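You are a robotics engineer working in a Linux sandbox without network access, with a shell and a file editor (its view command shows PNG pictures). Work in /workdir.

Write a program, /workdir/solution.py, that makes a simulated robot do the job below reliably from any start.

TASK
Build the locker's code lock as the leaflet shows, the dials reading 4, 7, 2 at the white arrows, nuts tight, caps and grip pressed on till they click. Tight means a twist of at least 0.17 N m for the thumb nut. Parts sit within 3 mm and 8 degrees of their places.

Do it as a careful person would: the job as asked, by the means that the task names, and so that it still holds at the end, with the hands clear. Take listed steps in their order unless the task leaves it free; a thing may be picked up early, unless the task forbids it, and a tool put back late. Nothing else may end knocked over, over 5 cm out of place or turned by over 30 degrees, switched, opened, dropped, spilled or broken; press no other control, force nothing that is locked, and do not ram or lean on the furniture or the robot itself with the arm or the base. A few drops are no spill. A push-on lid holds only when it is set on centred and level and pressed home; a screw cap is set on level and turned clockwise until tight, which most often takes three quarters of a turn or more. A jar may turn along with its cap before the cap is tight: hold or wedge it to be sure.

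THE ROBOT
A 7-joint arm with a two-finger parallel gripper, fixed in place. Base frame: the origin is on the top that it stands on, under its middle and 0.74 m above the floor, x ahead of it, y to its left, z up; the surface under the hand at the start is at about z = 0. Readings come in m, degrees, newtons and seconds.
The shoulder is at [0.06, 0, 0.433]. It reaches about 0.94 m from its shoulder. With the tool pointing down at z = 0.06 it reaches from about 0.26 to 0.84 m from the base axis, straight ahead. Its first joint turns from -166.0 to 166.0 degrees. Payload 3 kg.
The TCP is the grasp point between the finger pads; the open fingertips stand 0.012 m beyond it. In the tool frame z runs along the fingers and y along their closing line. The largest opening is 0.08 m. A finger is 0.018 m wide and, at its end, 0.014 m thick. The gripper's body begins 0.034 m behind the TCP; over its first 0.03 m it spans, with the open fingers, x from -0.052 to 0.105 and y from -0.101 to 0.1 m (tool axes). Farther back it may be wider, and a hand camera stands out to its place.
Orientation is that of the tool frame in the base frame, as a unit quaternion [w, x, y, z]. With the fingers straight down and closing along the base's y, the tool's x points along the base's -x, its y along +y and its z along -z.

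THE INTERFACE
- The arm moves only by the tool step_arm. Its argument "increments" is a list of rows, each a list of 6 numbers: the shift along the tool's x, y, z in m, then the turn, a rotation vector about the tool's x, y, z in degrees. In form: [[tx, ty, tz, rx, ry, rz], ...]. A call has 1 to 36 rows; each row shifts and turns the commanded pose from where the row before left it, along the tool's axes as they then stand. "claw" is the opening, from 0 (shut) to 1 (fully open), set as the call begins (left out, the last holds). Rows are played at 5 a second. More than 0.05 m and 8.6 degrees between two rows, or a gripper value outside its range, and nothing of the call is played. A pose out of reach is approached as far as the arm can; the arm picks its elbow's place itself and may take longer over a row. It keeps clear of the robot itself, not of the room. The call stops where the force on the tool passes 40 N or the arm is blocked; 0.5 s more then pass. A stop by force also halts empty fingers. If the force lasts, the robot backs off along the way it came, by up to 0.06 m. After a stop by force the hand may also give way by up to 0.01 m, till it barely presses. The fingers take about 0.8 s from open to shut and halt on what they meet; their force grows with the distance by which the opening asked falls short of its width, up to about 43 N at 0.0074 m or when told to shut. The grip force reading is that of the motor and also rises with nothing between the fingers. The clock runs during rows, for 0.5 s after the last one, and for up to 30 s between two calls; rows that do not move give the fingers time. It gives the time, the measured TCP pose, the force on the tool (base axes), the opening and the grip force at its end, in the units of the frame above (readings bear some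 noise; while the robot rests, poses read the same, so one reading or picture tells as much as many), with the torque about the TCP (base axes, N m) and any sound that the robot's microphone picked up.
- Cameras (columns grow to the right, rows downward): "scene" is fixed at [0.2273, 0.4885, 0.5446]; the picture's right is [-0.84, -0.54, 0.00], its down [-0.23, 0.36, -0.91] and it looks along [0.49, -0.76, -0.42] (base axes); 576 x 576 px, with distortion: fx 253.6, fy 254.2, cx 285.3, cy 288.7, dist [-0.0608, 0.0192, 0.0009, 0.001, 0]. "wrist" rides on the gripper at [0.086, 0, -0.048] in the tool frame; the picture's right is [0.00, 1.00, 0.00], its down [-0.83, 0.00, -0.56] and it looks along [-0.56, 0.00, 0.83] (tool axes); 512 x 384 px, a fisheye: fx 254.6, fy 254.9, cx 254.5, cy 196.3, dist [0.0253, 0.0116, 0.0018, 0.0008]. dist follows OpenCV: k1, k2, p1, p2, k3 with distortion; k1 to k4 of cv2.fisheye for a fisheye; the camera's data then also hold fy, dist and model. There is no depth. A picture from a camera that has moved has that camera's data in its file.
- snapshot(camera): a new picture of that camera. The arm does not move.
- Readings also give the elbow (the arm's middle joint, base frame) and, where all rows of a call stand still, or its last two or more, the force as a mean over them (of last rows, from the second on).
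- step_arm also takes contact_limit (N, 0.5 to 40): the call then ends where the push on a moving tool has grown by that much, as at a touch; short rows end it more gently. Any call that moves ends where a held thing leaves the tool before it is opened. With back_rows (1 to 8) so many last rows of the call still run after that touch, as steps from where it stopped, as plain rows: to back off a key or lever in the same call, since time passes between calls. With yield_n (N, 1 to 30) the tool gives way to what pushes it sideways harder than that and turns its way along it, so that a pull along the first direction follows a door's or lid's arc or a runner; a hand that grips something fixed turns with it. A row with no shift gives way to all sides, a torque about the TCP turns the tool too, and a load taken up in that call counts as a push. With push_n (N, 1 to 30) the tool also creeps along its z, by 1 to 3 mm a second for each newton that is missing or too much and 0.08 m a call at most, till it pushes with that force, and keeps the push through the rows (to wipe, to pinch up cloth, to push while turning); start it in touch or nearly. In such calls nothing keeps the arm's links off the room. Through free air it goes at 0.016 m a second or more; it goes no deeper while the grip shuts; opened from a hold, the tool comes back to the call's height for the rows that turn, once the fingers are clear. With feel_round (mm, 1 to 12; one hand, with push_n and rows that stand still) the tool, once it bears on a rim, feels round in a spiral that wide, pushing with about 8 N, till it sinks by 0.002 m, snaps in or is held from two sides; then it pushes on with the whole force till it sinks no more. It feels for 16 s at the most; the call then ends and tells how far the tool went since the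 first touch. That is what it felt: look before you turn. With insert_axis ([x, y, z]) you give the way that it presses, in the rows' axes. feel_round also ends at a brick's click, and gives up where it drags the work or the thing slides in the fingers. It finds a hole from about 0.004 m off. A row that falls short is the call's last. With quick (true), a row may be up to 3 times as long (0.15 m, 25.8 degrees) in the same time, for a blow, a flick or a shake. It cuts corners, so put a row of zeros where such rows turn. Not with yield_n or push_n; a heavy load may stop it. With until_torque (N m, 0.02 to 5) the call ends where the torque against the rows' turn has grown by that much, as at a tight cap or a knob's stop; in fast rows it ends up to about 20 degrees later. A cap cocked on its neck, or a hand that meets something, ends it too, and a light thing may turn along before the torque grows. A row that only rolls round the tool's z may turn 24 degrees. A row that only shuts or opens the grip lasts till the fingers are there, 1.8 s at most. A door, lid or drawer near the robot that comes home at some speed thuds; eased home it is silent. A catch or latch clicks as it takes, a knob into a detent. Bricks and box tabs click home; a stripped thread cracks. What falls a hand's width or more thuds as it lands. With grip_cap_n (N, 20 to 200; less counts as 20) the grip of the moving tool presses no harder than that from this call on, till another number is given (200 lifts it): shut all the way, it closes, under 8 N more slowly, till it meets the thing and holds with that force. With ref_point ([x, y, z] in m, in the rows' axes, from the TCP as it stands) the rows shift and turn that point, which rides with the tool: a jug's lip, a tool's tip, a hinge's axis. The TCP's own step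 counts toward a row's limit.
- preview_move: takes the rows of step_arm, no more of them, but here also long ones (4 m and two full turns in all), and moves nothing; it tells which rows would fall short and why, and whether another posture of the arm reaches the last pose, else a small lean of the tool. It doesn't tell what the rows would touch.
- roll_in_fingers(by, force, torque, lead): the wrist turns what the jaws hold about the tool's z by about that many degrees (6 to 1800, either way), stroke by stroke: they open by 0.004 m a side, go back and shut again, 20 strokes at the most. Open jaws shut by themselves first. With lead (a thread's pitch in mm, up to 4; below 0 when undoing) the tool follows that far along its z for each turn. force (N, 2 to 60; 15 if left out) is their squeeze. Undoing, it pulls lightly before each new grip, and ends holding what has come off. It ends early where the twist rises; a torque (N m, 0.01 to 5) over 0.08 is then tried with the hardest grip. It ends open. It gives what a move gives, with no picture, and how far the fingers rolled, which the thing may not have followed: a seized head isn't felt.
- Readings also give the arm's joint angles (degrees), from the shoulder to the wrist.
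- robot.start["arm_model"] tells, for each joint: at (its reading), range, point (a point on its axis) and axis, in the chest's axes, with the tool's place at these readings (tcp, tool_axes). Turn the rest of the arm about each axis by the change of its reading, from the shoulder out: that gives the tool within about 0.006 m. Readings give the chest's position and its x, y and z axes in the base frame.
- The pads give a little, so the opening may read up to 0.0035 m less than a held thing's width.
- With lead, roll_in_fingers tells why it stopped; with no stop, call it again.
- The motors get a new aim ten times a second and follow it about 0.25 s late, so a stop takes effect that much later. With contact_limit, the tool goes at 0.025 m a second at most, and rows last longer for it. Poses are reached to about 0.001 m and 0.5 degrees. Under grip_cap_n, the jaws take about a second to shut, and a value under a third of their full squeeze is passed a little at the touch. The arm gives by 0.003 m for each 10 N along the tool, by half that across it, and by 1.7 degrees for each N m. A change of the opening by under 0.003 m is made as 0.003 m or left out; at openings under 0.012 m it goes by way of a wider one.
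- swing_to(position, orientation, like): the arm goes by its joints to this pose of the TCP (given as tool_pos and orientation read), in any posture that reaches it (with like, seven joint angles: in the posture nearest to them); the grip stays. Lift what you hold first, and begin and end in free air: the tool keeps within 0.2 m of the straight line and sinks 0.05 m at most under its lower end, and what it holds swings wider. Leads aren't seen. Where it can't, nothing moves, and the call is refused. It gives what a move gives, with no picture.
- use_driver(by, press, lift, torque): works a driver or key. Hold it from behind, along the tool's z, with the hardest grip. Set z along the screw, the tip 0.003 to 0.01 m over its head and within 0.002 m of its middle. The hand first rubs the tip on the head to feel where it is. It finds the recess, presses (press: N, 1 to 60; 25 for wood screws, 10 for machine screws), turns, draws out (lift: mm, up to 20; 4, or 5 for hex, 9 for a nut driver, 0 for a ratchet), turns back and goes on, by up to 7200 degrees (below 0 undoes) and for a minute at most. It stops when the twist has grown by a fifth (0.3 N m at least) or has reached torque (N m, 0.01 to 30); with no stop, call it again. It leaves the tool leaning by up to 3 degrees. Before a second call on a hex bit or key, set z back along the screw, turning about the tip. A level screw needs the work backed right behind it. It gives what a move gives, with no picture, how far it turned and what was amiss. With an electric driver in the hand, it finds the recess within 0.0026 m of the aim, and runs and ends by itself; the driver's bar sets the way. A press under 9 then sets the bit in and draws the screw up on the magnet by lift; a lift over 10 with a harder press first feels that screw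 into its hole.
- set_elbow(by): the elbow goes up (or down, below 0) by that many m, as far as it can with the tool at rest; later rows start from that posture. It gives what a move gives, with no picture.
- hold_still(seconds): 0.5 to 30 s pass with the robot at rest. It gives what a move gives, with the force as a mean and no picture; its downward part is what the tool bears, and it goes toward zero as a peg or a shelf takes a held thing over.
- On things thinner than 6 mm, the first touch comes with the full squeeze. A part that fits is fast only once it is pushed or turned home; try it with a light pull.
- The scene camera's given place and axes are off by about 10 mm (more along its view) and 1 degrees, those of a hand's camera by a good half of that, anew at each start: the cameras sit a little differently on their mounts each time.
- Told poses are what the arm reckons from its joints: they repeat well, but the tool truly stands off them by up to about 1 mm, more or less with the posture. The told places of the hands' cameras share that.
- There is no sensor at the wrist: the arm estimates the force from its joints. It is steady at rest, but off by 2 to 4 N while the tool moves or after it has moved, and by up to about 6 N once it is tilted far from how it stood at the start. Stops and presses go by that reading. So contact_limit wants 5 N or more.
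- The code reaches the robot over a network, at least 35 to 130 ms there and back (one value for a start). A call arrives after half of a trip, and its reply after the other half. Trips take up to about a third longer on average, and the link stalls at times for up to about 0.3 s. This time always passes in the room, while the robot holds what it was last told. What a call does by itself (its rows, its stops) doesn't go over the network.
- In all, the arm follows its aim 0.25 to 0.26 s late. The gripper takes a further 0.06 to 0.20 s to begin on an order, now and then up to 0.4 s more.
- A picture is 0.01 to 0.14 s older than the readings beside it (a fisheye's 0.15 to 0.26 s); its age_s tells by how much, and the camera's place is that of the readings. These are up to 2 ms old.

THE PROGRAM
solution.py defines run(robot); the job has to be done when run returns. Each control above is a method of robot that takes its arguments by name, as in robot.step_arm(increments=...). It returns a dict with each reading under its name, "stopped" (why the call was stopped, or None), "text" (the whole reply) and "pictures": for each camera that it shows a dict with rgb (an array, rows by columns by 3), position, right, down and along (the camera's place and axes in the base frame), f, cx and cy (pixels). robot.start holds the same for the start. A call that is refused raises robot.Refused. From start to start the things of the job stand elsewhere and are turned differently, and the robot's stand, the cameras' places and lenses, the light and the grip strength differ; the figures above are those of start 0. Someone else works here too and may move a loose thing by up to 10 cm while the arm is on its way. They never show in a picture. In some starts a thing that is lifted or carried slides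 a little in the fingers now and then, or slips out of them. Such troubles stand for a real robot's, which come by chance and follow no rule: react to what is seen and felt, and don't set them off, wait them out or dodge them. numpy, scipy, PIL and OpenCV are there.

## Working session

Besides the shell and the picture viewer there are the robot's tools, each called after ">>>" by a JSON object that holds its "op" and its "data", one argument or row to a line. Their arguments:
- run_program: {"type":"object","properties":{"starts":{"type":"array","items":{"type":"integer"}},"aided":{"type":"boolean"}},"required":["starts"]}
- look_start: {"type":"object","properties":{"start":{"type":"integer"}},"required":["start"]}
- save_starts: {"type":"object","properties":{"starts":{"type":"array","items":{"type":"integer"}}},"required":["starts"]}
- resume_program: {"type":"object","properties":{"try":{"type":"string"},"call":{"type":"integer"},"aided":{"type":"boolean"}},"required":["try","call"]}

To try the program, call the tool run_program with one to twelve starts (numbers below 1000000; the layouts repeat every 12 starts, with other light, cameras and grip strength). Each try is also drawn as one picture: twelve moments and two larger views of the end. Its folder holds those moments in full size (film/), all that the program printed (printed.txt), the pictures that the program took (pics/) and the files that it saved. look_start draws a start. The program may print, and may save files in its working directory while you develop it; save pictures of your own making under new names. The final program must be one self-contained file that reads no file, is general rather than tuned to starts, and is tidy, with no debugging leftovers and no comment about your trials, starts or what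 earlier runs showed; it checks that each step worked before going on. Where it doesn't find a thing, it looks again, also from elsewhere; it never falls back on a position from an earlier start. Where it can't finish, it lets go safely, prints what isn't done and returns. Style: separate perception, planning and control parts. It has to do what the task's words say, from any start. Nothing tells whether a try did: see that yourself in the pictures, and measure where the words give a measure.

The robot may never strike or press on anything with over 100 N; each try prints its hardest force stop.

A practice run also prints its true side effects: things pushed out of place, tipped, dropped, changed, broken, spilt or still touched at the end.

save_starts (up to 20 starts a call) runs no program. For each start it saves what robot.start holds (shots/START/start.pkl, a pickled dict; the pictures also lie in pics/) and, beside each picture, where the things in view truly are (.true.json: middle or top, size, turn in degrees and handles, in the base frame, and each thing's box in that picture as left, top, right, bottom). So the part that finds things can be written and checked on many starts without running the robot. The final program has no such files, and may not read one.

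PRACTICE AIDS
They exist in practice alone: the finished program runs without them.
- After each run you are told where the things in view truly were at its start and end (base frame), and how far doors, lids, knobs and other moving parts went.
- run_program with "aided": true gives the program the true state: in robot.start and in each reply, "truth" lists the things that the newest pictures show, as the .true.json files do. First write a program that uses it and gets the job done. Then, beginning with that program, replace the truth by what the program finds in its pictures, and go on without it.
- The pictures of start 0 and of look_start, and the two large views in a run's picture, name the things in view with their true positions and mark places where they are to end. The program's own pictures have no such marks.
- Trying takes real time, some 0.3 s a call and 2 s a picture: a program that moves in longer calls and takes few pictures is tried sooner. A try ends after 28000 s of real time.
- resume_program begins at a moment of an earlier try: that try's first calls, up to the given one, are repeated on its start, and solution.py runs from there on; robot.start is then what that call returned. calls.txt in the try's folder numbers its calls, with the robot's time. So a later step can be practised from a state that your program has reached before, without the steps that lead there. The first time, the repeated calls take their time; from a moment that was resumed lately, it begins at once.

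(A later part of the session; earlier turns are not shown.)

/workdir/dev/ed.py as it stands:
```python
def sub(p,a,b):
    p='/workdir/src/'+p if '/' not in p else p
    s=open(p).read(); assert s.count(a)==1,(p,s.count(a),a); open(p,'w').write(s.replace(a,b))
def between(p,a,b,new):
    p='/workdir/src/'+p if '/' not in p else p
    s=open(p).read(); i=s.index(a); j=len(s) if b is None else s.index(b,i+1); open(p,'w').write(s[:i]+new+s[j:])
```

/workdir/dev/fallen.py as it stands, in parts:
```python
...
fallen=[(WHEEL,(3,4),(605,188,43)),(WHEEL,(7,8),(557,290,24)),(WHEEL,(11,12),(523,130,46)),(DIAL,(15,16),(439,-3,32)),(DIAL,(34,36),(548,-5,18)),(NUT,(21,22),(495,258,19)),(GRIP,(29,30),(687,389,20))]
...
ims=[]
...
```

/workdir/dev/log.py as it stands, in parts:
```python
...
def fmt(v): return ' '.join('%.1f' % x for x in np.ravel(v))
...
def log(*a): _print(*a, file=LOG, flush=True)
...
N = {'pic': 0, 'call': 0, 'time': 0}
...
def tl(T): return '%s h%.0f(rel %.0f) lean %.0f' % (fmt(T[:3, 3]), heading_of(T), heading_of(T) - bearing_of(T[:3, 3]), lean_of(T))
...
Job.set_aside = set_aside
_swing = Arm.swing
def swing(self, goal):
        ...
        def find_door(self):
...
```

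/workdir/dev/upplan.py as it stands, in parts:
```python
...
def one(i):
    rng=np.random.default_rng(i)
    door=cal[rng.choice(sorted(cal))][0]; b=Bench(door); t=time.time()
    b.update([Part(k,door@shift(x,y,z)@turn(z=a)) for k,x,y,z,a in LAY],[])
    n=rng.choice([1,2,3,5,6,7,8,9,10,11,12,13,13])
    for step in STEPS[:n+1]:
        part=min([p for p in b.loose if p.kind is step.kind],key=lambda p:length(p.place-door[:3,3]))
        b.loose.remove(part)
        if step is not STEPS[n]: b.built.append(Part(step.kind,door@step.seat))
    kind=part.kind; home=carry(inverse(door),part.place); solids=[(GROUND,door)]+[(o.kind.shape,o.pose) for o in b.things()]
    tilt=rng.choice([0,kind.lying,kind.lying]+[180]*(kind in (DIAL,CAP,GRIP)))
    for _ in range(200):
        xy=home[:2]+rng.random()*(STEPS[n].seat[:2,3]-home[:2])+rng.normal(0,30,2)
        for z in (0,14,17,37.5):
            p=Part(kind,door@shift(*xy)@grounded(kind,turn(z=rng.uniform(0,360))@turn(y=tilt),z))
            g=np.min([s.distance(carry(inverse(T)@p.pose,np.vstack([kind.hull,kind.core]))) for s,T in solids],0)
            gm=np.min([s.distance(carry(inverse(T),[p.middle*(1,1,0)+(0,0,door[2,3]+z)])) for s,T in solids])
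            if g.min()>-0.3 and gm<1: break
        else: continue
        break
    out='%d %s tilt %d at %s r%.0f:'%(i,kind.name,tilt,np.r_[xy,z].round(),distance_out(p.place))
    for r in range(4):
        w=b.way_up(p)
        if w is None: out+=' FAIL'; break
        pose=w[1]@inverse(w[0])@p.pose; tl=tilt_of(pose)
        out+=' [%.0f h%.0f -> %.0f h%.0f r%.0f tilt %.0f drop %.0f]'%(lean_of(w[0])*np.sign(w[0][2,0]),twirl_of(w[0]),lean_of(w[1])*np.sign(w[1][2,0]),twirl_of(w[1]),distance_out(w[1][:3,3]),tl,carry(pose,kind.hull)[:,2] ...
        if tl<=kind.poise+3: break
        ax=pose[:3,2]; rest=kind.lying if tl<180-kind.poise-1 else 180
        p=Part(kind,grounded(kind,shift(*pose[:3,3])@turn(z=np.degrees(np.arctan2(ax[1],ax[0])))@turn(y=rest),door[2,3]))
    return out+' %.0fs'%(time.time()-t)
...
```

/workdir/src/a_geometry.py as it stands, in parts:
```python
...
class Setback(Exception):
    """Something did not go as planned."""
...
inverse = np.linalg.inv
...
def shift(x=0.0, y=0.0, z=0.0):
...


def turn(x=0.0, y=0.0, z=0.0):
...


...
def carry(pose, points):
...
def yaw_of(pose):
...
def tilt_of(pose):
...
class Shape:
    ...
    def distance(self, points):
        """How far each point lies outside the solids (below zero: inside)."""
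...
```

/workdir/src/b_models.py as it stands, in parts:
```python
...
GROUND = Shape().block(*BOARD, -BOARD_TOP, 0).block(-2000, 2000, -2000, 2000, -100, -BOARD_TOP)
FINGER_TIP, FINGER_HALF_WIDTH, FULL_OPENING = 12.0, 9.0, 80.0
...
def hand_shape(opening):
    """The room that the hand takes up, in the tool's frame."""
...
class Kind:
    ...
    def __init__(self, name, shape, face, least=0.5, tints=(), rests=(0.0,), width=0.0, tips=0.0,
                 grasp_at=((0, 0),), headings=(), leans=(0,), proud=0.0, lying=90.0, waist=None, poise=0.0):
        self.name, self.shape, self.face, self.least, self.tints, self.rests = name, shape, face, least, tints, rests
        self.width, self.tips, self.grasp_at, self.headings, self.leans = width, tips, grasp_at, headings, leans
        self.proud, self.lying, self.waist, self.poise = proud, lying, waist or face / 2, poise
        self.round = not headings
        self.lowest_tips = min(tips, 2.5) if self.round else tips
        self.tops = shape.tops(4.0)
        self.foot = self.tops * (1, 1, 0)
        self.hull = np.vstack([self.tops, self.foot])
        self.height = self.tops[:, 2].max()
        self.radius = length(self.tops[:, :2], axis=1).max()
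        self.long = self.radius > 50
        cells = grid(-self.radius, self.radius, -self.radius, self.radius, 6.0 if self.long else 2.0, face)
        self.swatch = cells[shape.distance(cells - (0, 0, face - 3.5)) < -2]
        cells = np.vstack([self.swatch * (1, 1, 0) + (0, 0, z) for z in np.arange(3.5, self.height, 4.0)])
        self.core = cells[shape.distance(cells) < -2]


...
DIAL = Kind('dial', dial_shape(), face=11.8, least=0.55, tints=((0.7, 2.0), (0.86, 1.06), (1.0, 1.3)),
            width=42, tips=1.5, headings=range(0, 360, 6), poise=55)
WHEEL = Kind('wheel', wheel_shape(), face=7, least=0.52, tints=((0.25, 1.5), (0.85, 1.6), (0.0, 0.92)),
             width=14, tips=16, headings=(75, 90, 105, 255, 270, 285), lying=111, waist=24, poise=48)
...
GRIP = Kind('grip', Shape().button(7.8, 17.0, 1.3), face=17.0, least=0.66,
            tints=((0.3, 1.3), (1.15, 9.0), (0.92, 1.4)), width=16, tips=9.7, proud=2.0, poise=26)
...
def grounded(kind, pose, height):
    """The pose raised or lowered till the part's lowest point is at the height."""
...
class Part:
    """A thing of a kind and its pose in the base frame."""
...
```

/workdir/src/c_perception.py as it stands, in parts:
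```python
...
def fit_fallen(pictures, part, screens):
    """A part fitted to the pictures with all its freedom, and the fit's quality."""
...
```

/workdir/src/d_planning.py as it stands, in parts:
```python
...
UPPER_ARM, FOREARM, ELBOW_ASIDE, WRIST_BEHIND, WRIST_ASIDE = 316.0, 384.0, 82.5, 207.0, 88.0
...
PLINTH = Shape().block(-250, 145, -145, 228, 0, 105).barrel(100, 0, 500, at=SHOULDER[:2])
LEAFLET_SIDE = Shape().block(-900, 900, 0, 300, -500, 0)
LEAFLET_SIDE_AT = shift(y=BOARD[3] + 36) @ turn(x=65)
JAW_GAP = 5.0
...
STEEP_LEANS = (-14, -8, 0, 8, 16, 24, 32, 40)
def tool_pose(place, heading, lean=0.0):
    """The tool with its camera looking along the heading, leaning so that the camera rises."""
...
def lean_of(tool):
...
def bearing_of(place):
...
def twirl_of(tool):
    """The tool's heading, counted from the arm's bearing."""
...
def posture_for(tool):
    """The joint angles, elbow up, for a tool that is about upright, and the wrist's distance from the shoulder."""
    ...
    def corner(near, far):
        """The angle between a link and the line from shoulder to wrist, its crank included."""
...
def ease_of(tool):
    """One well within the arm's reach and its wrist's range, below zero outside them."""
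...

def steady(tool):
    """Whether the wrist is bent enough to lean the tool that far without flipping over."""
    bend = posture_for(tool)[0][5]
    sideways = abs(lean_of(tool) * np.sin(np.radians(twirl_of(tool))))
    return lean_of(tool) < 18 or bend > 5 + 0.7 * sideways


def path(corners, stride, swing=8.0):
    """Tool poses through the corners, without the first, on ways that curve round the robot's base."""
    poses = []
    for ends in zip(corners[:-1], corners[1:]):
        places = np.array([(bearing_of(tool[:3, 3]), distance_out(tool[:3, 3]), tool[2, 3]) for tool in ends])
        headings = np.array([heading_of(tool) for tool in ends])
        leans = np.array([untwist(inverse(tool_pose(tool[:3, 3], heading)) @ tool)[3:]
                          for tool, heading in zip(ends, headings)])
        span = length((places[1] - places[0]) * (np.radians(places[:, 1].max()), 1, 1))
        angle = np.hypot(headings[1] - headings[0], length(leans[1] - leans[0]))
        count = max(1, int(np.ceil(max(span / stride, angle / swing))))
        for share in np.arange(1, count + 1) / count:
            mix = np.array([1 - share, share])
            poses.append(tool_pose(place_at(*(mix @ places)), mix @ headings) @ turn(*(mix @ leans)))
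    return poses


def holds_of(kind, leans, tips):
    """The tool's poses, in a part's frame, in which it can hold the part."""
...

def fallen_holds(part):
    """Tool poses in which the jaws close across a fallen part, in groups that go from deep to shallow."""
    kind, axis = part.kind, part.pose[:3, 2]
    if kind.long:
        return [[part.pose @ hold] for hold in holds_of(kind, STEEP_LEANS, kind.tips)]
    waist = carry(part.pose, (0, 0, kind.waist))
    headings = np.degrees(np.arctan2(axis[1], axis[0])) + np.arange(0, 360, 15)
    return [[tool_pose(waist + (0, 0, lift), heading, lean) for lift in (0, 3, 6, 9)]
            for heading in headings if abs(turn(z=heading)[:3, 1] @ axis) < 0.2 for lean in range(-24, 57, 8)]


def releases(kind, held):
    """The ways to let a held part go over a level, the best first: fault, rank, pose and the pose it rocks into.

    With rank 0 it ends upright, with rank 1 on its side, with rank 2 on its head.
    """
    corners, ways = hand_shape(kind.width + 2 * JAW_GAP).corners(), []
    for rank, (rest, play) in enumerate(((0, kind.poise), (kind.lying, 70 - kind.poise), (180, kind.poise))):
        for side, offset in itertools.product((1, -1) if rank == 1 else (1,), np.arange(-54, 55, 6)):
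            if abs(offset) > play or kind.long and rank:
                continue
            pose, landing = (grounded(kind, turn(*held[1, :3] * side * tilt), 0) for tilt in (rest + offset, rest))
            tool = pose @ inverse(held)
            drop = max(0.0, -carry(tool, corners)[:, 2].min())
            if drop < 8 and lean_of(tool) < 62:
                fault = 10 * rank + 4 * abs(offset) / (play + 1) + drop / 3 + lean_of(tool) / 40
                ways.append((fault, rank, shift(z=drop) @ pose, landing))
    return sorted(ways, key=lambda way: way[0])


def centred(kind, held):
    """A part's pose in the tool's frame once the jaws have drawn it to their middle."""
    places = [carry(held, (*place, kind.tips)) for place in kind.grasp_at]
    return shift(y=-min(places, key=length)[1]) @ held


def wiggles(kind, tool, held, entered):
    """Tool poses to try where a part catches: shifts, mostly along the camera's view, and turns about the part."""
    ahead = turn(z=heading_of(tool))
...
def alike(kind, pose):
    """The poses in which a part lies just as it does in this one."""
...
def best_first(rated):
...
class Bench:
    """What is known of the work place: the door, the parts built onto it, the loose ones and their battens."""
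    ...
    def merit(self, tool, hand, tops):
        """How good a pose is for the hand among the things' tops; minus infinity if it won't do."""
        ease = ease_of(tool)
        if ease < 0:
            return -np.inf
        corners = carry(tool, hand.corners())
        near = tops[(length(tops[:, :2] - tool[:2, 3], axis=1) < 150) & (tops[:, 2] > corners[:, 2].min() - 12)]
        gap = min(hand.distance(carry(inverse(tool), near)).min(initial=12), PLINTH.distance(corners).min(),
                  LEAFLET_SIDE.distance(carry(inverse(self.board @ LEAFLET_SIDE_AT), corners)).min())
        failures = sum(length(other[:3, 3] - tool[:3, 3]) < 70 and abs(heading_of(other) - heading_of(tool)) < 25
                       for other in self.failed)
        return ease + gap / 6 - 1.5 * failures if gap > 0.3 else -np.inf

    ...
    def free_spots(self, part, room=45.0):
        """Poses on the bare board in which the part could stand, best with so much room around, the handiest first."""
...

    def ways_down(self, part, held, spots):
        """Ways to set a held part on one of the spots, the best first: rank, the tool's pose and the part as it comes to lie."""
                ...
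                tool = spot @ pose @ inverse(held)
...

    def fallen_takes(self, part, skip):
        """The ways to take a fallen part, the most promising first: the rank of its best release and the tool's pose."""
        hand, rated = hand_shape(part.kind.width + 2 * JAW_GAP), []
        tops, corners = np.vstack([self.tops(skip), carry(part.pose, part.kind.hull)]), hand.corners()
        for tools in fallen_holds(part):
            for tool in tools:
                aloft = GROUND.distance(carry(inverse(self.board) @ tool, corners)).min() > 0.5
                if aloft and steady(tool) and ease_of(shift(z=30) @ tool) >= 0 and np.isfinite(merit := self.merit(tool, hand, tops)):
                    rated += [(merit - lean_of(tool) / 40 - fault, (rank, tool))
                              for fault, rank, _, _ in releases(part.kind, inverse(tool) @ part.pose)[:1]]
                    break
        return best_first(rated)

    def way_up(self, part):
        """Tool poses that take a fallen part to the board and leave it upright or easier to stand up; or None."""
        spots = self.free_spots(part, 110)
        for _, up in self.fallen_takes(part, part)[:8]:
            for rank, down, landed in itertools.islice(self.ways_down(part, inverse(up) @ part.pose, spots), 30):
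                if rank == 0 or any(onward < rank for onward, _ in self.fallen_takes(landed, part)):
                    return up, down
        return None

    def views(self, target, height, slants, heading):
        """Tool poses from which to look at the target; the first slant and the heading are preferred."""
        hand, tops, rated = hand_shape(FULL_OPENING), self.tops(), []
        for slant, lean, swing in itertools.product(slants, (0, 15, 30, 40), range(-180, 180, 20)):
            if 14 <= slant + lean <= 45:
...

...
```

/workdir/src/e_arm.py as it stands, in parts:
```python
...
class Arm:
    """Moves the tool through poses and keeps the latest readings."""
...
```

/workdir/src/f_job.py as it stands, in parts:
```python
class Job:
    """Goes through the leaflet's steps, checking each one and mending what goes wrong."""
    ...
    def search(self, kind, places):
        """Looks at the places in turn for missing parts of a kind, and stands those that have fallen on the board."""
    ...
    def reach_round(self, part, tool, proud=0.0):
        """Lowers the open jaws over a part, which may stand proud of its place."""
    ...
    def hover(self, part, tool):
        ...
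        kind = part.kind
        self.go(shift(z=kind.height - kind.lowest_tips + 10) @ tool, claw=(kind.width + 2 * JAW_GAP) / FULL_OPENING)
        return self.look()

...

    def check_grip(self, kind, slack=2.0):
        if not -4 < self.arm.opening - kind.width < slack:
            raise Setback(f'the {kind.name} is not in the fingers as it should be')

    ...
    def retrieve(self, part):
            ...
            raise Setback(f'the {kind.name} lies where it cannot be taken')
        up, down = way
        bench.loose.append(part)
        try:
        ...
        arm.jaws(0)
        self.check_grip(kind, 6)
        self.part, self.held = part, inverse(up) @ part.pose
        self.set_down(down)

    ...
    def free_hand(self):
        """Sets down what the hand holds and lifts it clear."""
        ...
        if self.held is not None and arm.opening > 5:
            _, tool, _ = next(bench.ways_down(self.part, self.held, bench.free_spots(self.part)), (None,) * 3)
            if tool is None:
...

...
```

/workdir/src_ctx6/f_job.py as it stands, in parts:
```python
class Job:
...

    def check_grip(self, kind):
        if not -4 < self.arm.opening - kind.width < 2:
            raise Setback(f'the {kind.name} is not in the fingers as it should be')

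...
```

```bash
cd /workdir && python3 - <<'E'
exec(open('dev/ed.py').read())
between('d_planning.py','def steady(tool):','def path(corners,','''def steady(tool):
    """Whether the wrist is bent enough to lean the tool that far without flipping over."""
    place, lean = tool[:3, 3], np.degrees(np.arcsin(tool[2, 0]))
    inward, sideways, _ = carry(turn(z=twirl_of(tool)), (lean, 0, 0))
    return abs(lean) < 18 or posture_for(tool_pose(place, bearing_of(place), inward))[0][5] > 5 + 0.7 * abs(sideways)


''')
between('d_planning.py','def fallen_holds(part):','def centred(kind, held):','''def fallen_holds(part):
    """Ways for the jaws to close on a fallen part: the width between them, and tool poses from deep to shallow.

    Only a hold across the part's axis can stand it up; the others serve to fetch it out of a corner.
    """
    kind, axis = part.kind, part.pose[:3, 2]
    if kind.long:
        yield from ((kind.width, [part.pose @ hold]) for hold in holds_of(kind, STEEP_LEANS, kind.tips))
        return
    for heading in np.degrees(np.arctan2(axis[1], axis[0])) + np.arange(0, 360, 15):
        closing = turn(z=heading)[:3, 1]
        width, middle, leans = kind.width, carry(part.pose, (0, 0, kind.waist)), range(-24, 57, 8)
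        if abs(closing @ axis) > 0.2:
            spans = (carry(part.pose, kind.hull) - part.middle) @ closing
            width, middle, leans = np.ptp(spans) + 1, part.middle + closing * (spans.min() + spans.max()) / 2, (0, 16)
        for lean in leans:
            yield width, [tool_pose(middle + (0, 0, lift), heading, lean) for lift in range(0, 13, 2)]


def releases(kind, held):
    """The ways to let a held part go over a level, the best first: fault, rank, pose and the pose it rocks into.

    With rank 0 it ends upright, with rank 1 on its side, with rank 2 on its head.
    """
    corners, ways = hand_shape(kind.width + 2 * JAW_GAP).corners(), []
    for lean in range(-28, 61, 4):
        pose = tool_pose((0, 0, 0), 0, lean) @ held
        pose = grounded(kind, turn(z=-yaw_of(pose)) @ shift(*-pose[:3, 3]) @ pose, 0)
        drop = max(0.0, -carry(pose @ inverse(held), corners)[:, 2].min())
        for rank, (rest, play) in enumerate(((0, kind.poise), (kind.lying, 70 - kind.poise), (180, kind.poise))):
            if abs(tilt_of(pose) - rest) <= play and drop < 8 and not (kind.long and rank):
                landing = grounded(kind, turn(z=np.degrees(np.arctan2(pose[1, 2], pose[0, 2]))) @ turn(y=rest), 0)
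                fault = 10 * rank + 4 * abs(tilt_of(pose) - rest) / play + drop / 3 + abs(lean) / 40
                ways.append((fault, rank, shift(z=drop) @ pose, landing))
    return sorted(ways, key=lambda way: way[0])


''')
between('d_planning.py','    def fallen_takes(','    def views(','''    def fallen_takes(self, part, skip):
        """The ways to take a fallen part, the most promising first: the rank of its best release, tool pose and opening."""
        tops, rated = np.vstack([self.tops(skip), carry(part.pose, part.kind.hull)]), []
        for width, tools in fallen_holds(part):
            hand = hand_shape(width + 8)
            corners = hand.corners()
            for tool in tools if steady(tools[0]) and ease_of(shift(z=30) @ tools[0]) >= 0 else ():
                aloft = GROUND.distance(carry(inverse(self.board) @ tool, corners)).min() > 0.5
                merit = self.merit(tool, hand, tops) if aloft else -np.inf
                if np.isfinite(merit):
                    merit -= lean_of(tool) / 40 + (tool[2, 3] - tools[0][2, 3]) / 12 + 2 * (width != part.kind.width)
                    rated += [(merit - fault, (rank, tool, width + 8))
                              for fault, rank, _, _ in releases(part.kind, inverse(tool) @ part.pose)[:1]]
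                    break
        return best_first(rated)

    def way_up(self, part):
        """An opening and tool poses that take a fallen part to the board, upright or easier to stand up; or None."""
        spots = self.free_spots(part, 110)
        for _, up, opening in self.fallen_takes(part, part)[:6]:
            for rank, down, landed in itertools.islice(self.ways_down(part, inverse(up) @ part.pose, spots), 0, 60, 3):
                if rank == 0 or any(onward < rank for onward, _, _ in self.fallen_takes(landed, part)):
                    return opening, up, down
        return None

''')
sub('b_models.py','waist=None, poise=0.0','waist=None, poise=4.0')
sub('f_job.py','''        up, down = way
''','''        opening, up, down = way
''')
sub('f_job.py','''claw=(kind.width + 2 * JAW_GAP) / FULL_OPENING)
            self.reach_round(part, up)''','''claw=opening / FULL_OPENING)
            self.reach_round(part, up)''')
sub('f_job.py','''        self.check_grip(kind, 6)
''','''        if arm.opening < 6:
            raise Setback(f'the fingers missed the {kind.name}')
''')
sub('f_job.py','''    def check_grip(self, kind, slack=2.0):
        if not -4 < self.arm.opening - kind.width < slack:''','''    def check_grip(self, kind):
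        if not -4 < self.arm.opening - kind.width < 2:''')
sub('/workdir/dev/upplan.py',"        pose=w[1]","        out+=' o%.0f'%w[0]; w=w[1:]\n        pose=w[1]")
E
OMP_NUM_THREADS=1 timeout 550 python3 dev/upplan.py 0 50
```

```text
0 cap tilt 90 at [183. -30.   0.] r251: o28 [0 h23 -> 52 h74 r583 tilt 38 drop 1] 0s
1 dial tilt 180 at [183.  79.   0.] r396: o50 [-24 h170 -> 60 h55 r514 tilt 96 drop 1] o50 [-8 h56 -> 52 h71 r555 tilt 30 drop 0] 2s
2 thumb nut tilt 0 at [-202.   56.    0.] r606: o32 [0 h178 -> 0 h-73 r628 tilt 0 drop 0] 1s
3 wheel tilt 0 at [-162.  -46.    0.] r596: o22 [0 h46 -> 0 h156 r632 tilt 0 drop 0] 1s
4 grip tilt 180 at [-102.   19.   38.] r617: o24 [56 h63 -> -12 h93 r333 tilt 112 drop 0] o24 [-16 h-89 -> 52 h-39 r337 tilt 22 drop 1] 5s
5 cap tilt 0 at [189.  28.   0.] r331: o28 [0 h-35 -> 0 h164 r333 tilt 0 drop 0] 1s
6 dial tilt 90 at [160.  69.   0.] r405: o50 [56 h-17 -> -16 h-105 r513 tilt 18 drop -0] 1s
7 cap tilt 90 at [-63. -55.  14.] r503: o31 [0 h110 -> 56 h67 r611 tilt 37 drop 7] 1s
8 thumb nut tilt 0 at [-208.  -44.    0.] r734: o32 [0 h-62 -> 0 h-95 r618 tilt 0 drop 0] 1s
9 grip tilt 180 at [-202.   14.    0.] r691: o24 [48 h81 -> -20 h-62 r691 tilt 112 drop 1] o24 [-24 h119 -> 52 h85 r692 tilt 14 drop 2] 1s
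10 grip tilt 90 at [-18. -34.  38.] r463: o30 [0 h-65 -> -0 h130 r664 tilt 90 drop 0] o24 [-16 h10 -> 52 h70 r673 tilt 22 drop 1] 1s
11 wheel tilt 111 at [-156.  -44.    0.] r686: o48 [0 h168 -> 0 h7 r595 tilt 111 drop -0] o22 [-8 h-99 -> 60 h55 r585 tilt 43 drop 0] 2s
12 thumb nut tilt 90 at [-215.   80.    0.] r365: o32 [56 h40 -> -12 h-0 r469 tilt 22 drop 0] 0s
13 grip tilt 180 at [ 33. -37.  38.] r357: o24 [40 h-44 -> -20 h89 r609 tilt 120 drop 0] o24 [-24 h-92 -> 52 h47 r613 tilt 14 drop 2] 2s
14 cap tilt 90 at [241. -32.   0.] r344: o28 [48 h7 -> -12 h129 r368 tilt 30 drop 0] 0s
15 cap tilt 90 at [-12.  64.  14.] r505: o28 [0 h11 -> 52 h71 r566 tilt 38 drop 0] 1s
16 dial tilt 180 at [161.  32.   0.] r342: o50 [-16 h91 -> 60 h-5 r358 tilt 104 drop -0] o50 [0 h-5 -> 52 h-39 r351 tilt 38 drop 0] 2s
17 cap tilt 0 at [127. -62.  14.] r422: o28 [0 h-30 -> 0 h163 r333 tilt 0 drop 0] 2s
18 dial tilt 0 at [ 89. 104.   0.] r416: o50 [0 h159 -> 0 h49 r453 tilt 0 drop 0] 1s
19 dial tilt 90 at [106.  64.  14.] r634: o50 [-16 h80 -> 48 h-61 r620 tilt 26 drop 0] 1s
20 thumb nut tilt 0 at [-239.   47.    0.] r635: o32 [0 h86 -> 0 h-76 r628 tilt 0 drop 0] 1s
21 cap tilt 90 at [176.  -4.   0.] r379: o28 [-8 h-41 -> 52 h-51 r382 tilt 30 drop 2] 0s
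22 thumb nut tilt 90 at [-81.  50.  14.] r557: o32 [56 h-33 -> -4 h-83 r629 tilt 30 drop 0] 0s
23 cap tilt 90 at [148.   0.   0.] r366: o31 [0 h29 -> -0 h-29 r536 tilt 90 drop -0] o28 [-16 h-74 -> 52 h72 r582 tilt 22 drop 3] 1s
24 thumb nut tilt 90 at [-15.  -4.  38.] r502: o32 [48 h60 -> -20 h-99 r638 tilt 22 drop 0] 0s
25 wheel tilt 111 at [-206.   79.    0.] r623: o22 [-24 h107 -> 60 h73 r638 tilt 27 drop -0] 1s
26 dial tilt 90 at [289.  96.   0.] r333: o50 [-8 h-81 -> 52 h-10 r366 tilt 30 drop -0] 1s
27 cap tilt 0 at [187.  13.   0.] r344: o28 [0 h13 -> 0 h-72 r538 tilt 0 drop 0] 1s
28 grip tilt 0 at [ -9. -37.  38.] r493: o24 [0 h93 -> 0 h24 r582 tilt 0 drop 0] 2s
29 wheel tilt 111 at [-167.   -2.    0.] r619: o22 [8 h13 -> 8 h-57 r605 tilt 111 drop 0] o22 [-8 h-57 -> 60 h65 r612 tilt 43 drop 0] 2s
30 thumb nut tilt 90 at [-260.   27.    0.] r763: o32 [-16 h-62 -> 52 h56 r631 tilt 22 drop 3] 0s
31 grip tilt 90 at [-128.    7.   14.] r517: o28 [0 h5 -> 0 h-82 r592 tilt 90 drop 0] o24 [-16 h23 -> 52 h37 r602 tilt 22 drop 1] 1s
32 wheel tilt 111 at [-80.  44.  14.] r496: o47 [0 h-67 -> -0 h186 r629 tilt 111 drop -0] o22 [-16 h-85 -> 60 h68 r628 tilt 35 drop 0] 2s
33 dial tilt 90 at [-27. -40.  38.] r407: o50 [-16 h102 -> 48 h68 r630 tilt 26 drop 0] 1s
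34 wheel tilt 0 at [-119.   44.   14.] r619: o22 [0 h101 -> 0 h-106 r630 tilt 0 drop 0] 1s
35 thumb nut tilt 90 at [90. 39. 14.] r427: o22 [0 h49 -> -0 h-100 r388 tilt 90 drop 0] o32 [-8 h-10 -> 52 h24 r410 tilt 30 drop 2] 3s
36 wheel tilt 111 at [17. 46. 14.] r496: o48 [0 h117 -> -0 h173 r559 tilt 111 drop -0] o22 [-8 h-83 -> 60 h71 r557 tilt 43 drop -0] 2s
37 cap tilt 90 at [253.  15.   0.] r303: o28 [-16 h121 -> 52 h-51 r397 tilt 22 drop 3] 0s
38 dial tilt 90 at [209.   6.   0.] r303: o50 [16 h67 -> -28 h158 r370 tilt 46 drop 0] 1s
39 dial tilt 0 at [199.  17.   0.] r309: o50 [0 h74 -> 0 h92 r480 tilt 0 drop 0] 1s
40 cap tilt 0 at [140. -20.   0.] r307: o28 [0 h56 -> 0 h-38 r507 tilt 0 drop 0] 1s
41 grip tilt 180 at [-218.  -69.    0.] r284: o24 [48 h-14 -> -20 h123 r447 tilt 112 drop 1] o24 [-8 h-58 -> 56 h-59 r449 tilt 26 drop 3] 1s
42 cap tilt 90 at [115. -59.  14.] r456: o28 [48 h56 -> -12 h127 r384 tilt 30 drop 0] 0s
43 cap tilt 90 at [158. -74.   0.] r251: o28 [-16 h137 -> 52 h77 r611 tilt 22 drop 3] 0s
44 wheel tilt 111 at [-85. -51.  14.] r616: o22 [48 h55 -> -28 h183 r589 tilt 35 drop -0] 1s
45 dial tilt 90 at [155.  15.   0.] r340: o50 [-8 h57 -> 52 h67 r584 tilt 30 drop 0] 1s
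46 grip tilt 0 at [-168.  -64.    0.] r518: o24 [0 h23 -> 0 h-12 r591 tilt 0 drop 0] 1s
47 cap tilt 90 at [205.   6.   0.] r345: o28 [32 h-18 -> -24 h129 r396 tilt 34 drop 0] 0s
48 dial tilt 90 at [161.  58.   0.] r355: o50 [-16 h145 -> 48 h20 r392 tilt 26 drop 0] 1s
49 thumb nut tilt 90 at [-212.   25.    0.] r696: o32 [0 h26 -> 52 h69 r626 tilt 38 drop 1] 0s
```

```bash
cd /workdir && python3 - <<'E'
exec(open('dev/ed.py').read())
between('d_planning.py','def steady(tool):','def path(corners,','''def leans_of(tool):
    """How far the fingers lean towards the robot, and to either side."""
    inward, sideways, _ = carry(turn(z=twirl_of(tool)), (np.degrees(np.arcsin(tool[2, 0])), 0, 0))
    return inward, abs(sideways)


def steady(tool):
    """Whether the wrist is bent enough to lean the tool that far without flipping over."""
    place, (inward, sideways) = tool[:3, 3], leans_of(tool)
    return lean_of(tool) < 18 or posture_for(tool_pose(place, bearing_of(place), inward))[0][5] > 5 + 0.7 * sideways


''')
between('d_planning.py','    def ways_down(','    def fallen_takes(','''    def ways_down(self, part, start, held, spots):
        """Ways from the tool's start to set a held part on a spot, the best first: rank, tool pose, the part as it will lie."""
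        hand, tops = hand_shape(part.kind.width + 2 * JAW_GAP), self.tops(part)
        spots = [turned for spot in spots[:600 if part.kind.headings else 50] for turned in alike(part.kind, spot)]
        for _, rank, pose, landing in releases(part.kind, held)[:5]:
            tools = ((spot, spot @ pose @ inverse(held)) for spot in spots)
            free = ((spot, tool) for spot, tool in tools if steady(tool) and self.merit(tool, hand, tops) > 1)
            yield from best_first([(-leans_of(tool)[1] / 10 - abs(twirl_of(tool) - twirl_of(start)) / 60,
                                    (rank, tool, Part(part.kind, spot @ landing))) for spot, tool in itertools.islice(free, 36)])

''')
sub('d_planning.py','''self.ways_down(part, inverse(up) @ part.pose, spots), 0, 60, 3)''','''self.ways_down(part, up, inverse(up) @ part.pose, spots), 0, 36, 2)''')
sub('d_planning.py','''merit -= lean_of(tool) / 40 + (tool''','''merit -= lean_of(tool) / 40 + leans_of(tool)[1] / 25 + (tool''')
sub('f_job.py','bench.ways_down(self.part, self.held,','bench.ways_down(self.part, arm.pose, self.held,')
sub('/workdir/dev/log.py','_swing = Arm.swing','''_wayup = Bench.way_up
def way_up(self, part):
    w = _wayup(self, part); log('    WAYUP', part.kind.name, fmt(carry(inverse(self.board), part.middle)), 'tilt %.0f' % tilt_of(part.pose), w and 'o%.0f %s -> %s tilt %.0f' % (w[0], tl(w[1]), tl(w[2]), tilt_of(w[2] @ inverse(w[1]) @ part.pose))); return w
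Bench.way_up = way_up
_fallen = spot_fallen
def spot_fallen(pictures, kind, board, *a):
    p = _fallen(pictures, kind, board, *a); log('    FALLEN', kind.name, len(pictures), p and '%s tilt %.0f q %.2f' % (fmt(carry(inverse(board), p.middle)), tilt_of(p.pose), fit_fallen(pictures, p, a[1])[1])); return p
_swing = Arm.swing''')
E
cat > dev/x12.py <<'E'

_build = Job.build
def build(self):
    self.find_door(); b = self.bench
    for kind, place in ((WHEEL, (523, 130)), (WHEEL, (557, 290)), (WHEEL, (605, 188)), (DIAL, (439, -3)), (DIAL, (548, -5)), (GRIP, (687, 389))):
        log('GATHER', kind.name, 'c%d' % N['call'])
        try: self.search(kind, [np.r_[place, 12.0] + (20, 20, 0)])
        except Setback as e:
            log('  SETBACK', e); self.free_hand()
    Job.find_door = lambda self: None
    _build(self)
Job.build = build
E
OMP_NUM_THREADS=1 timeout 550 python3 dev/upplan.py 0 30 | cut -c1-170; echo /workdir/runs/031_start50/state0.pkl > dev/resume.txt; ./build.sh dev/log.py dev/x12.py; python3 -c "import solution"; rm -f log.txt
```

```text
0 cap tilt 90 at [183. -30.   0.] r251: o28 [0 h23 -> 52 h3 r372 tilt 38 drop 1] 1s
1 dial tilt 180 at [183.  79.   0.] r396: o50 [-24 h170 -> 60 h3 r335 tilt 96 drop 1] o50 [0 h3 -> 52 h1 r366 tilt 38 drop -0] 2s
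2 thumb nut tilt 0 at [-202.   56.    0.] r606: o32 [0 h178 -> 0 h180 r631 tilt 0 drop 0] 1s
3 wheel tilt 0 at [-162.  -46.    0.] r596: o22 [0 h46 -> 0 h42 r627 tilt 0 drop 0] 1s
4 grip tilt 180 at [-102.   19.   38.] r617: o24 [-8 h-57 -> 52 h5 r333 tilt 120 drop 0] o24 [-8 h5 -> 56 h3 r350 tilt 26 drop 4] 2s
5 cap tilt 0 at [189.  28.   0.] r331: o28 [0 h-35 -> 0 h-34 r347 tilt 0 drop 0] 1s
6 dial tilt 90 at [160.  69.   0.] r405: o50 [-16 h163 -> 52 h1 r375 tilt 22 drop -0] 1s
7 cap tilt 90 at [-63. -55.  14.] r503: o31 [0 h110 -> 56 h49 r615 tilt 37 drop 7] 1s
8 thumb nut tilt 0 at [-208.  -44.    0.] r734: o32 [0 h-62 -> 0 h-64 r478 tilt 0 drop 0] 1s
9 grip tilt 180 at [-202.   14.    0.] r691: o24 [-16 h171 -> 52 h61 r656 tilt 112 drop 2] o24 [-8 h61 -> 56 h5 r318 tilt 26 drop 4] 2s
10 grip tilt 90 at [-18. -34.  38.] r463: o30 [0 h-65 -> -0 h-65 r680 tilt 90 drop 0] o24 [-16 h175 -> 52 h54 r631 tilt 22 drop 1] 1s
11 wheel tilt 111 at [-156.  -44.    0.] r686: o48 [0 h168 -> 0 h67 r563 tilt 111 drop -0] o22 [-16 h-38 -> 60 h-9 r548 tilt 35 drop 0] 3s
12 thumb nut tilt 90 at [-215.   80.    0.] r365: o32 [32 h40 -> -24 h180 r417 tilt 34 drop 0] 0s
13 grip tilt 180 at [ 33. -37.  38.] r357: o24 [-16 h151 -> 52 h46 r619 tilt 112 drop 1] o24 [-16 h47 -> 52 h44 r601 tilt 22 drop 1] 2s
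14 cap tilt 90 at [241. -32.   0.] r344: o28 [48 h7 -> -12 h7 r381 tilt 30 drop 0] 0s
15 cap tilt 90 at [-12.  64.  14.] r505: o28 [0 h11 -> 52 h36 r557 tilt 38 drop 0] 1s
16 dial tilt 180 at [161.  32.   0.] r342: o50 [-16 h76 -> 60 h-5 r415 tilt 104 drop 0] o50 [-8 h-5 -> 52 h-2 r367 tilt 30 drop 0] 2s
17 cap tilt 0 at [127. -62.  14.] r422: o28 [0 h-30 -> 0 h-32 r333 tilt 0 drop 0] 2s
18 dial tilt 0 at [ 89. 104.   0.] r416: o50 [0 h159 -> 0 h191 r500 tilt 0 drop -0] 1s
19 dial tilt 90 at [106.  64.  14.] r634: o50 [-8 h80 -> 52 h17 r401 tilt 30 drop 0] 1s
20 thumb nut tilt 0 at [-239.   47.    0.] r635: o32 [0 h86 -> 0 h86 r631 tilt 0 drop 0] 1s
21 cap tilt 90 at [176.  -4.   0.] r379: o28 [-8 h-41 -> 52 h-1 r352 tilt 30 drop 2] 0s
22 thumb nut tilt 90 at [-81.  50.  14.] r557: o32 [-8 h147 -> 52 h35 r587 tilt 30 drop 2] 1s
23 cap tilt 90 at [148.   0.   0.] r366: o31 [0 h29 -> -0 h3 r520 tilt 90 drop -0] o28 [-16 h-42 -> 52 h-27 r343 tilt 22 drop 3] 1s
24 thumb nut tilt 90 at [-15.  -4.  38.] r502: o32 [40 h60 -> -24 h177 r508 tilt 26 drop 0] 1s
25 wheel tilt 111 at [-206.   79.    0.] r623: o22 [-24 h107 -> 60 h-3 r548 tilt 27 drop -0] 1s
26 dial tilt 90 at [289.  96.   0.] r333: o50 [0 h-81 -> 52 h-10 r366 tilt 38 drop 0] 1s
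27 cap tilt 0 at [187.  13.   0.] r344: o28 [0 h13 -> 0 h-10 r524 tilt 0 drop 0] 1s
28 grip tilt 0 at [ -9. -37.  38.] r493: o24 [0 h93 -> 0 h86 r615 tilt 0 drop 0] 2s
29 wheel tilt 111 at [-167.   -2.    0.] r619: o22 [8 h13 -> 8 h9 r531 tilt 111 drop 0] o22 [-16 h9 -> 60 h5 r537 tilt 35 drop -0] 2s
```

```bash
cd /workdir && python3 - <<'E'
exec(open('dev/ed.py').read())
sub('d_planning.py','''        gap = min(hand.distance(carry(inverse(tool), near)).min(initial=12), PLINTH.distance(corners).min(),
                  LEAFLET_SIDE.distance(carry(inverse(self.board @ LEAFLET_SIDE_AT), corners)).min())
''','''        wrist = carry(tool, [(0, 0, -WRIST_BEHIND)])
        to_leaflet = LEAFLET_SIDE.distance(carry(inverse(self.board @ LEAFLET_SIDE_AT), np.vstack([wrist, corners])))
        gap = min(hand.distance(carry(inverse(tool), near)).min(initial=12), PLINTH.distance(corners).min(),
                  to_leaflet[0] - WRIST_ASIDE, to_leaflet.min())
''')
E
OMP_NUM_THREADS=1 python3 dev/plan.py | cut -c1-250 & OMP_NUM_THREADS=1 timeout 550 python3 dev/upplan.py 0 50 | grep FAIL; wait; ./build.sh dev/log.py dev/x12.py
```

```text
0 2s bolt:lean16; right nut:stage24(r818 h49 tip24)
1 3s cover:lean8; right nut:stage24(r833 h33 tip24); right dial:stage8(r216 h-58 tip-8); grip:stage14(r788 h27 tip-14)
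2 3s right cap:stage8(r235 h40 tip8)
3 3s bolt:lean8; left nut:stage8(r780 h-57 tip-8); right nut:stage32(r844 h34 tip32); right dial:stage8(r217 h-42 tip-8); grip:stage14(r798 h28 tip-14)
4 3s bolt:lean16; right nut:stage24(r817 h48 tip24); right cap:stage8(r234 h40 tip8)
5 3s bolt:lean16; right nut:stage24(r826 h3 tip24)
6 2s 
7 4s cover:lean8; middle dial:stage14(r778 h133 tip-14); right dial:stage32(r846 h-63 tip32); right cap:stage14(r809 h19 tip-14)
8 3s bolt:lean16; left nut:stage8(r780 h-51 tip-8); right nut:stage32(r845 h39 tip32); right dial:stage14(r187 h-44 tip-14); grip:stage14(r791 h34 tip-14)
9 3s right nut:stage14(r787 h-12 tip-14); right cap:stage8(r219 h48 tip8)
10 3s middle cap:stage8(r234 h40 tip8); right cap:stage8(r220 h55 tip8)
11 3s bolt:lean8; right nut:stage14(r791 h78 tip-14); right cap:stage16(r214 h44 tip16)
```

>>> {"op": "resume_program", "data": {
  "try": "031_start50",
  "call": 203
}}

```text
start 50: the program ran to its end; ended at 5720 s after 2589 calls; force stops 0; side effects: none; picture: runs/032_start50/film.png
truly, at the start (base frame, m): small locker door middle [0.502, 0.111, 0.042], turned -135.0 degrees; lock bolt middle [0.81, 0.25, 0.035], turned -135.0 degrees; lock cover middle [0.429, -0.182, 0.024], turned -135.0 degrees; notched wheel middle [0.607, 0.274, 0.029], turned -85.0 degrees; number dial middle [0.411, -0.066, 0.018], turned -115.0 degrees; notched wheel middle [0.657, 0.225, 0.029], turned -170.0 degrees; number dial middle [0.362, -0.116, 0.018], turned 145.0 degrees; notched wheel middle [0.707, 0.176, 0.029], turned -35.0 degrees; number dial middle [0.313, -0.166, 0.018], turned -5.0 degrees; dial cap middle [0.358, -0.013, 0.019], turned -135.0 degrees; dial cap middle [0.316, -0.056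, 0.019], turned -135.0 degrees; dial cap middle [0.273, -0.099, 0.019], turned -135.0 degrees; thumb nut middle [0.72, 0.275, 0.019], turned -135.0 degrees; thumb nut middle [0.766, 0.321, 0.019], turned -135.0 degrees; bolt grip middle [0.671, 0.324, 0.021], turned -135.0 degrees
truly, at the end (base frame, m): small locker door middle [0.503, 0.117, 0.042], turned -136.0 degrees; lock bolt middle [0.478, 0.142, 0.046], turned -136.0 degrees; lock cover middle [0.498, 0.124, 0.046], turned -136.0 degrees; notched wheel middle [0.505, 0.115, 0.046], turned -136.0 degrees; number dial middle [0.561, -0.043, 0.018], turned -126.0 degrees; notched wheel middle [0.469, 0.08, 0.046], turned -135.0 degrees; number dial middle [0.548, -0.004, 0.018], turned 8.0 degrees; notched wheel middle [0.54, 0.151, 0.046], turned -135.0 degrees; number dial middle [0.313, -0.165, 0.018], turned -5.0 degrees; dial cap middle [0.358, -0.012, 0.019], turned -135.0 degrees; dial cap middle [0.316, -0.055, 0.019], turned -135.0 degrees; dial cap middle [0.274, -0.098, 0.019], turned -135.0 degrees; thumb nut middle [0.567, 0.189, 0.056], turned -23.0 degrees; thumb nut middle [0.43, 0.055, 0.057], turned -141.0 degrees; bolt grip middle [0.612, 0.257, 0.02], turned -100.0 degrees; cream work board middle [0.524, 0.091, 0.01], turned -135.0 degrees
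a wheel has fallen and is taken up again
a wheel has fallen and is taken up again
a dial has fallen and is taken up again
a wheel has fallen and is taken up again
the left wheel: the fingers met something beside the wheel
a wheel has fallen and is taken up again
a wheel has fallen and is taken up again
the left nut stands a twist of 0.22 N m
the right nut: the right nut is not fast yet
the right nut: the right nut is not fast yet
the right nut: the right nut is not fast yet
the right nut: the right nut is not fast yet
the right nut: the right nut is not fast yet
the right nut: the right nut is not fast yet
the right nut: the right nut is not fast yet
the right nut: the right nut is not fast yet
the right nut: the right nut is not fast yet
the right nut: the right nut is not fast yet
the right nut: the right nut is not fast yet
the right nut: the right nut is not fast yet
Not done: the right nut, the left dial, the middle dial, the right dial, the left cap, the middle cap, the right cap, the grip
```

```bash
cd /workdir
sed '/^STEP 5/q' runs/032_start50/log.txt | grep -vE "pic |see_door|fit " | cut -c1-200 | head -110
```

```text
GATHER wheel c1
    !! t417 None ['heard: thud'] op 80.0 at 532.7 182.7 173.9
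    gone [] new ['thumb nut(-99 -109 0)', 'grip(-179 -22 -0)']
    FALLEN wheel 2 -166.1 -87.4 11.2 tilt 112 q 0.80
    FALLEN wheel 3 -165.8 -86.4 11.9 tilt 112 q 0.65
  PRINT a wheel has fallen and is taken up again
    WAYUP wheel -165.8 -86.4 11.9 tilt 112 o22 556.3 297.8 29.4 h97(rel 66) lean 40 -> 620.1 334.3 44.6 h210(rel 179) lean 28 tilt 44
    sink 6.0 err 0.9 0.7 14.8 F 1.2 5.2 3.4 stop
    sink 6.0 err -0.3 1.1 11.4 F -1.5 2.2 2.5 stop
  SETBACK the fingers met something beside the wheel
GATHER wheel c25
    FALLEN wheel 2 -166.9 -85.1 11.9 tilt 111 q 0.77
    FALLEN wheel 3 None
GATHER wheel c41
    gone ['grip(-181 -23 -0)'] new []
    FALLEN wheel 2 -127.7 19.4 30.3 tilt 0 q 0.81
    FALLEN wheel 3 -127.8 19.4 29.8 tilt 0 q 0.72
  PRINT a wheel has fallen and is taken up again
    WAYUP wheel -127.8 19.4 29.8 tilt 0 o22 605.7 189.1 50.2 h186(rel 166) lean 0 -> 642.1 324.8 36.6 h191(rel 162) lean 0 tilt 0
    sink 6.0 err 0.1 0.7 0.1 F 0.5 2.8 -0.3 
    sink 6.0 err -0.5 0.4 2.6 F -2.4 2.2 1.7 stop
GATHER dial c68
    FALLEN dial 2 125.4 36.0 19.3 tilt 0 q 0.87
    FALLEN dial 3 125.2 35.9 19.6 tilt 1 q 0.82
  PRINT a dial has fallen and is taken up again
    WAYUP dial 125.2 35.9 19.6 tilt 1 o50 439.7 -2.5 38.3 h103(rel 103) lean 0 -> 559.7 -43.3 24.8 h87(rel 92) lean 0 tilt 1
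    sink 6.0 err -0.2 -0.1 0.4 F 0.0 1.5 1.4 
    sink 6.0 err 0.9 -0.1 14.3 F 2.1 1.7 2.2 stop
GATHER dial c95
    gone [] new ['dial(50 115 -0)', 'thumb nut(-85 142 0)']
GATHER grip c97
    FALLEN grip 2 None
    gone [] new ['wheel(-164 -81 -0)']
    gone ['wheel(-164 -81 -0)'] new ['grip(-177 -23 0)']
    gone ['dial(330 60 -0)'] new ['dial(323 49 -0)']
    gone ['grip(-177 -23 0)'] new []
    gone [] new ['grip(-184 -24 0)']
STEP 0 the bolt call~147 t 889.0
    sink 6.0 err 0.4 0.5 0.1 F 0.7 3.1 2.0 
    held 2.2 -25.9 27.9 change -0.2 -0.0 -0.2 -0.1 -0.2 -0.2 q 0.72
    sink 6.0 err 0.5 -0.3 2.4 F 1.2 2.1 1.2 stop
STEP 1 the left wheel call~169 t 941.0
    gone ['grip(-180 -23 0)'] new []
    FALLEN wheel 2 -166.7 -85.1 12.2 tilt 111 q 0.82
    FALLEN wheel 3 None
    gone [] new ['wheel(-164 -82 -0)']
    gone ['wheel(-164 -82 -0)'] new ['grip(-177 -23 -0)']
    gone ['dial(323 49 -0)'] new ['dial(330 60 0)']
    gone ['dial(330 60 -0)'] new ['dial(324 50 -0)']
    gone ['grip(-177 -23 -0)'] new []
    gone [] new ['grip(-183 -24 0)']
    gone ['grip(-183 -24 0)'] new []
    FALLEN wheel 2 -167.1 -85.4 12.3 tilt 111 q 0.77
    FALLEN wheel 3 -167.2 -85.2 12.2 tilt 111 q 0.66
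  PRINT a wheel has fallen and is taken up again
    WAYUP wheel -167.2 -85.2 12.2 tilt 111 o22 559.0 298.0 31.8 h90(rel 59) lean 40 -> 650.0 224.4 45.4 h192(rel 171) lean 28 tilt 43
    sink 6.0 err 0.5 -0.1 11.8 F 0.5 0.3 2.8 stop
    sink 6.0 err 0.4 0.4 10.8 F -1.1 2.1 1.4 stop
  SETBACK the fingers met something beside the wheel
  PRINT the left wheel: the fingers met something beside the wheel
STEP 1 the left wheel call~253 t 1238.3
    FALLEN wheel 2 -167.5 -84.7 11.5 tilt 112 q 0.78
    FALLEN wheel 3 -167.3 -84.7 11.5 tilt 111 q 0.74
  PRINT a wheel has fallen and is taken up again
    WAYUP wheel -167.3 -84.7 11.5 tilt 111 o22 560.0 297.7 33.2 h86(rel 55) lean 40 -> 567.2 307.1 46.1 h216(rel 184) lean 28 tilt 43
    sink 6.0 err -0.2 0.5 0.0 F 1.1 1.1 4.0 
    sink 6.0 err 0.2 -0.1 5.0 F -0.9 3.4 1.0 stop
    gone [] new ['grip(-177 -23 -0)']
    gone ['dial(324 50 -0)'] new ['dial(330 60 -0)']
    gone ['grip(-178 -21 -0)'] new []
    FALLEN wheel 2 None
    gone [] new ['grip(-179 -22 -0)']
    FALLEN wheel 2 -24.5 11.3 17.8 tilt 114 q 0.62
    FALLEN wheel 3 -28.3 1.7 33.1 tilt 0 q 0.68
  PRINT a wheel has fallen and is taken up again
    WAYUP wheel -28.3 1.7 33.1 tilt 0 o22 523.2 130.8 55.5 h-1(rel -17) lean 0 -> 615.5 41.8 38.6 h-12(rel -16) lean 0 tilt 0
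    sink 6.0 err -0.2 -0.3 0.8 F -1.0 3.4 1.4 
    sink 6.0 err -0.2 -0.0 3.5 F -1.5 1.6 1.8 stop
    orient -0.0 -0.0 0.0 0.0 0.0 -51.0
    sink 6.0 err -0.0 -0.4 0.4 F 0.1 2.5 2.8 
    held -0.1 -0.0 28.4 change -0.0 -0.0 0.1 -0.0 -0.0 0.0 q 0.78
    facing 1.7
    sink 6.0 err -0.1 -0.3 1.8 F -1.3 -0.6 1.5 stop
    orient 0.0 0.0 0.0 -0.0 -0.0 -1.0
STEP 2 the middle wheel call~372 t 1628.6
    gone ['grip(-179 -22 -0)'] new []
    orient 0.0 -0.0 0.0 0.0 -0.0 -123.0
    sink 6.0 err 0.2 0.3 -0.3 F 0.2 0.1 2.0 
    held 0.3 0.0 27.7 change -0.1 -0.0 -0.1 -0.0 -0.0 -0.0 q 0.78
    facing 0.3
    sink 6.0 err 0.3 -0.1 1.9 F -1.3 0.8 2.8 stop
    orient 0.0 -0.0 0.0 -0.0 0.0 -1.0
STEP 3 the right wheel call~395 t 1673.9
    orient -0.0 -0.0 0.0 0.0 0.0 -34.0
    sink 6.0 err 0.5 -0.4 -0.6 F -0.7 0.8 2.8 
    held -0.5 0.1 27.4 change -0.0 -0.1 -0.1 0.0 -0.0 0.0 q 0.82
    facing -1.4
    sink 6.0 err -0.4 0.2 1.9 F 0.2 2.7 3.1 stop
    orient -0.0 -0.0 0.0 -0.0 0.0 1.0
STEP 4 the cover call~417 t 1717.9
    sink 6.0 err -0.3 0.1 -0.7 F -0.4 2.8 1.6 
    held -20.3 -0.1 12.1 change 0.2 0.0 0.2 -0.0 -0.1 0.0 q 0.89
    sink 6.0 err -0.2 0.8 3.0 F -1.1 1.8 0.7 stop
STEP 5 the left nut call~439 t 1762.3
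```

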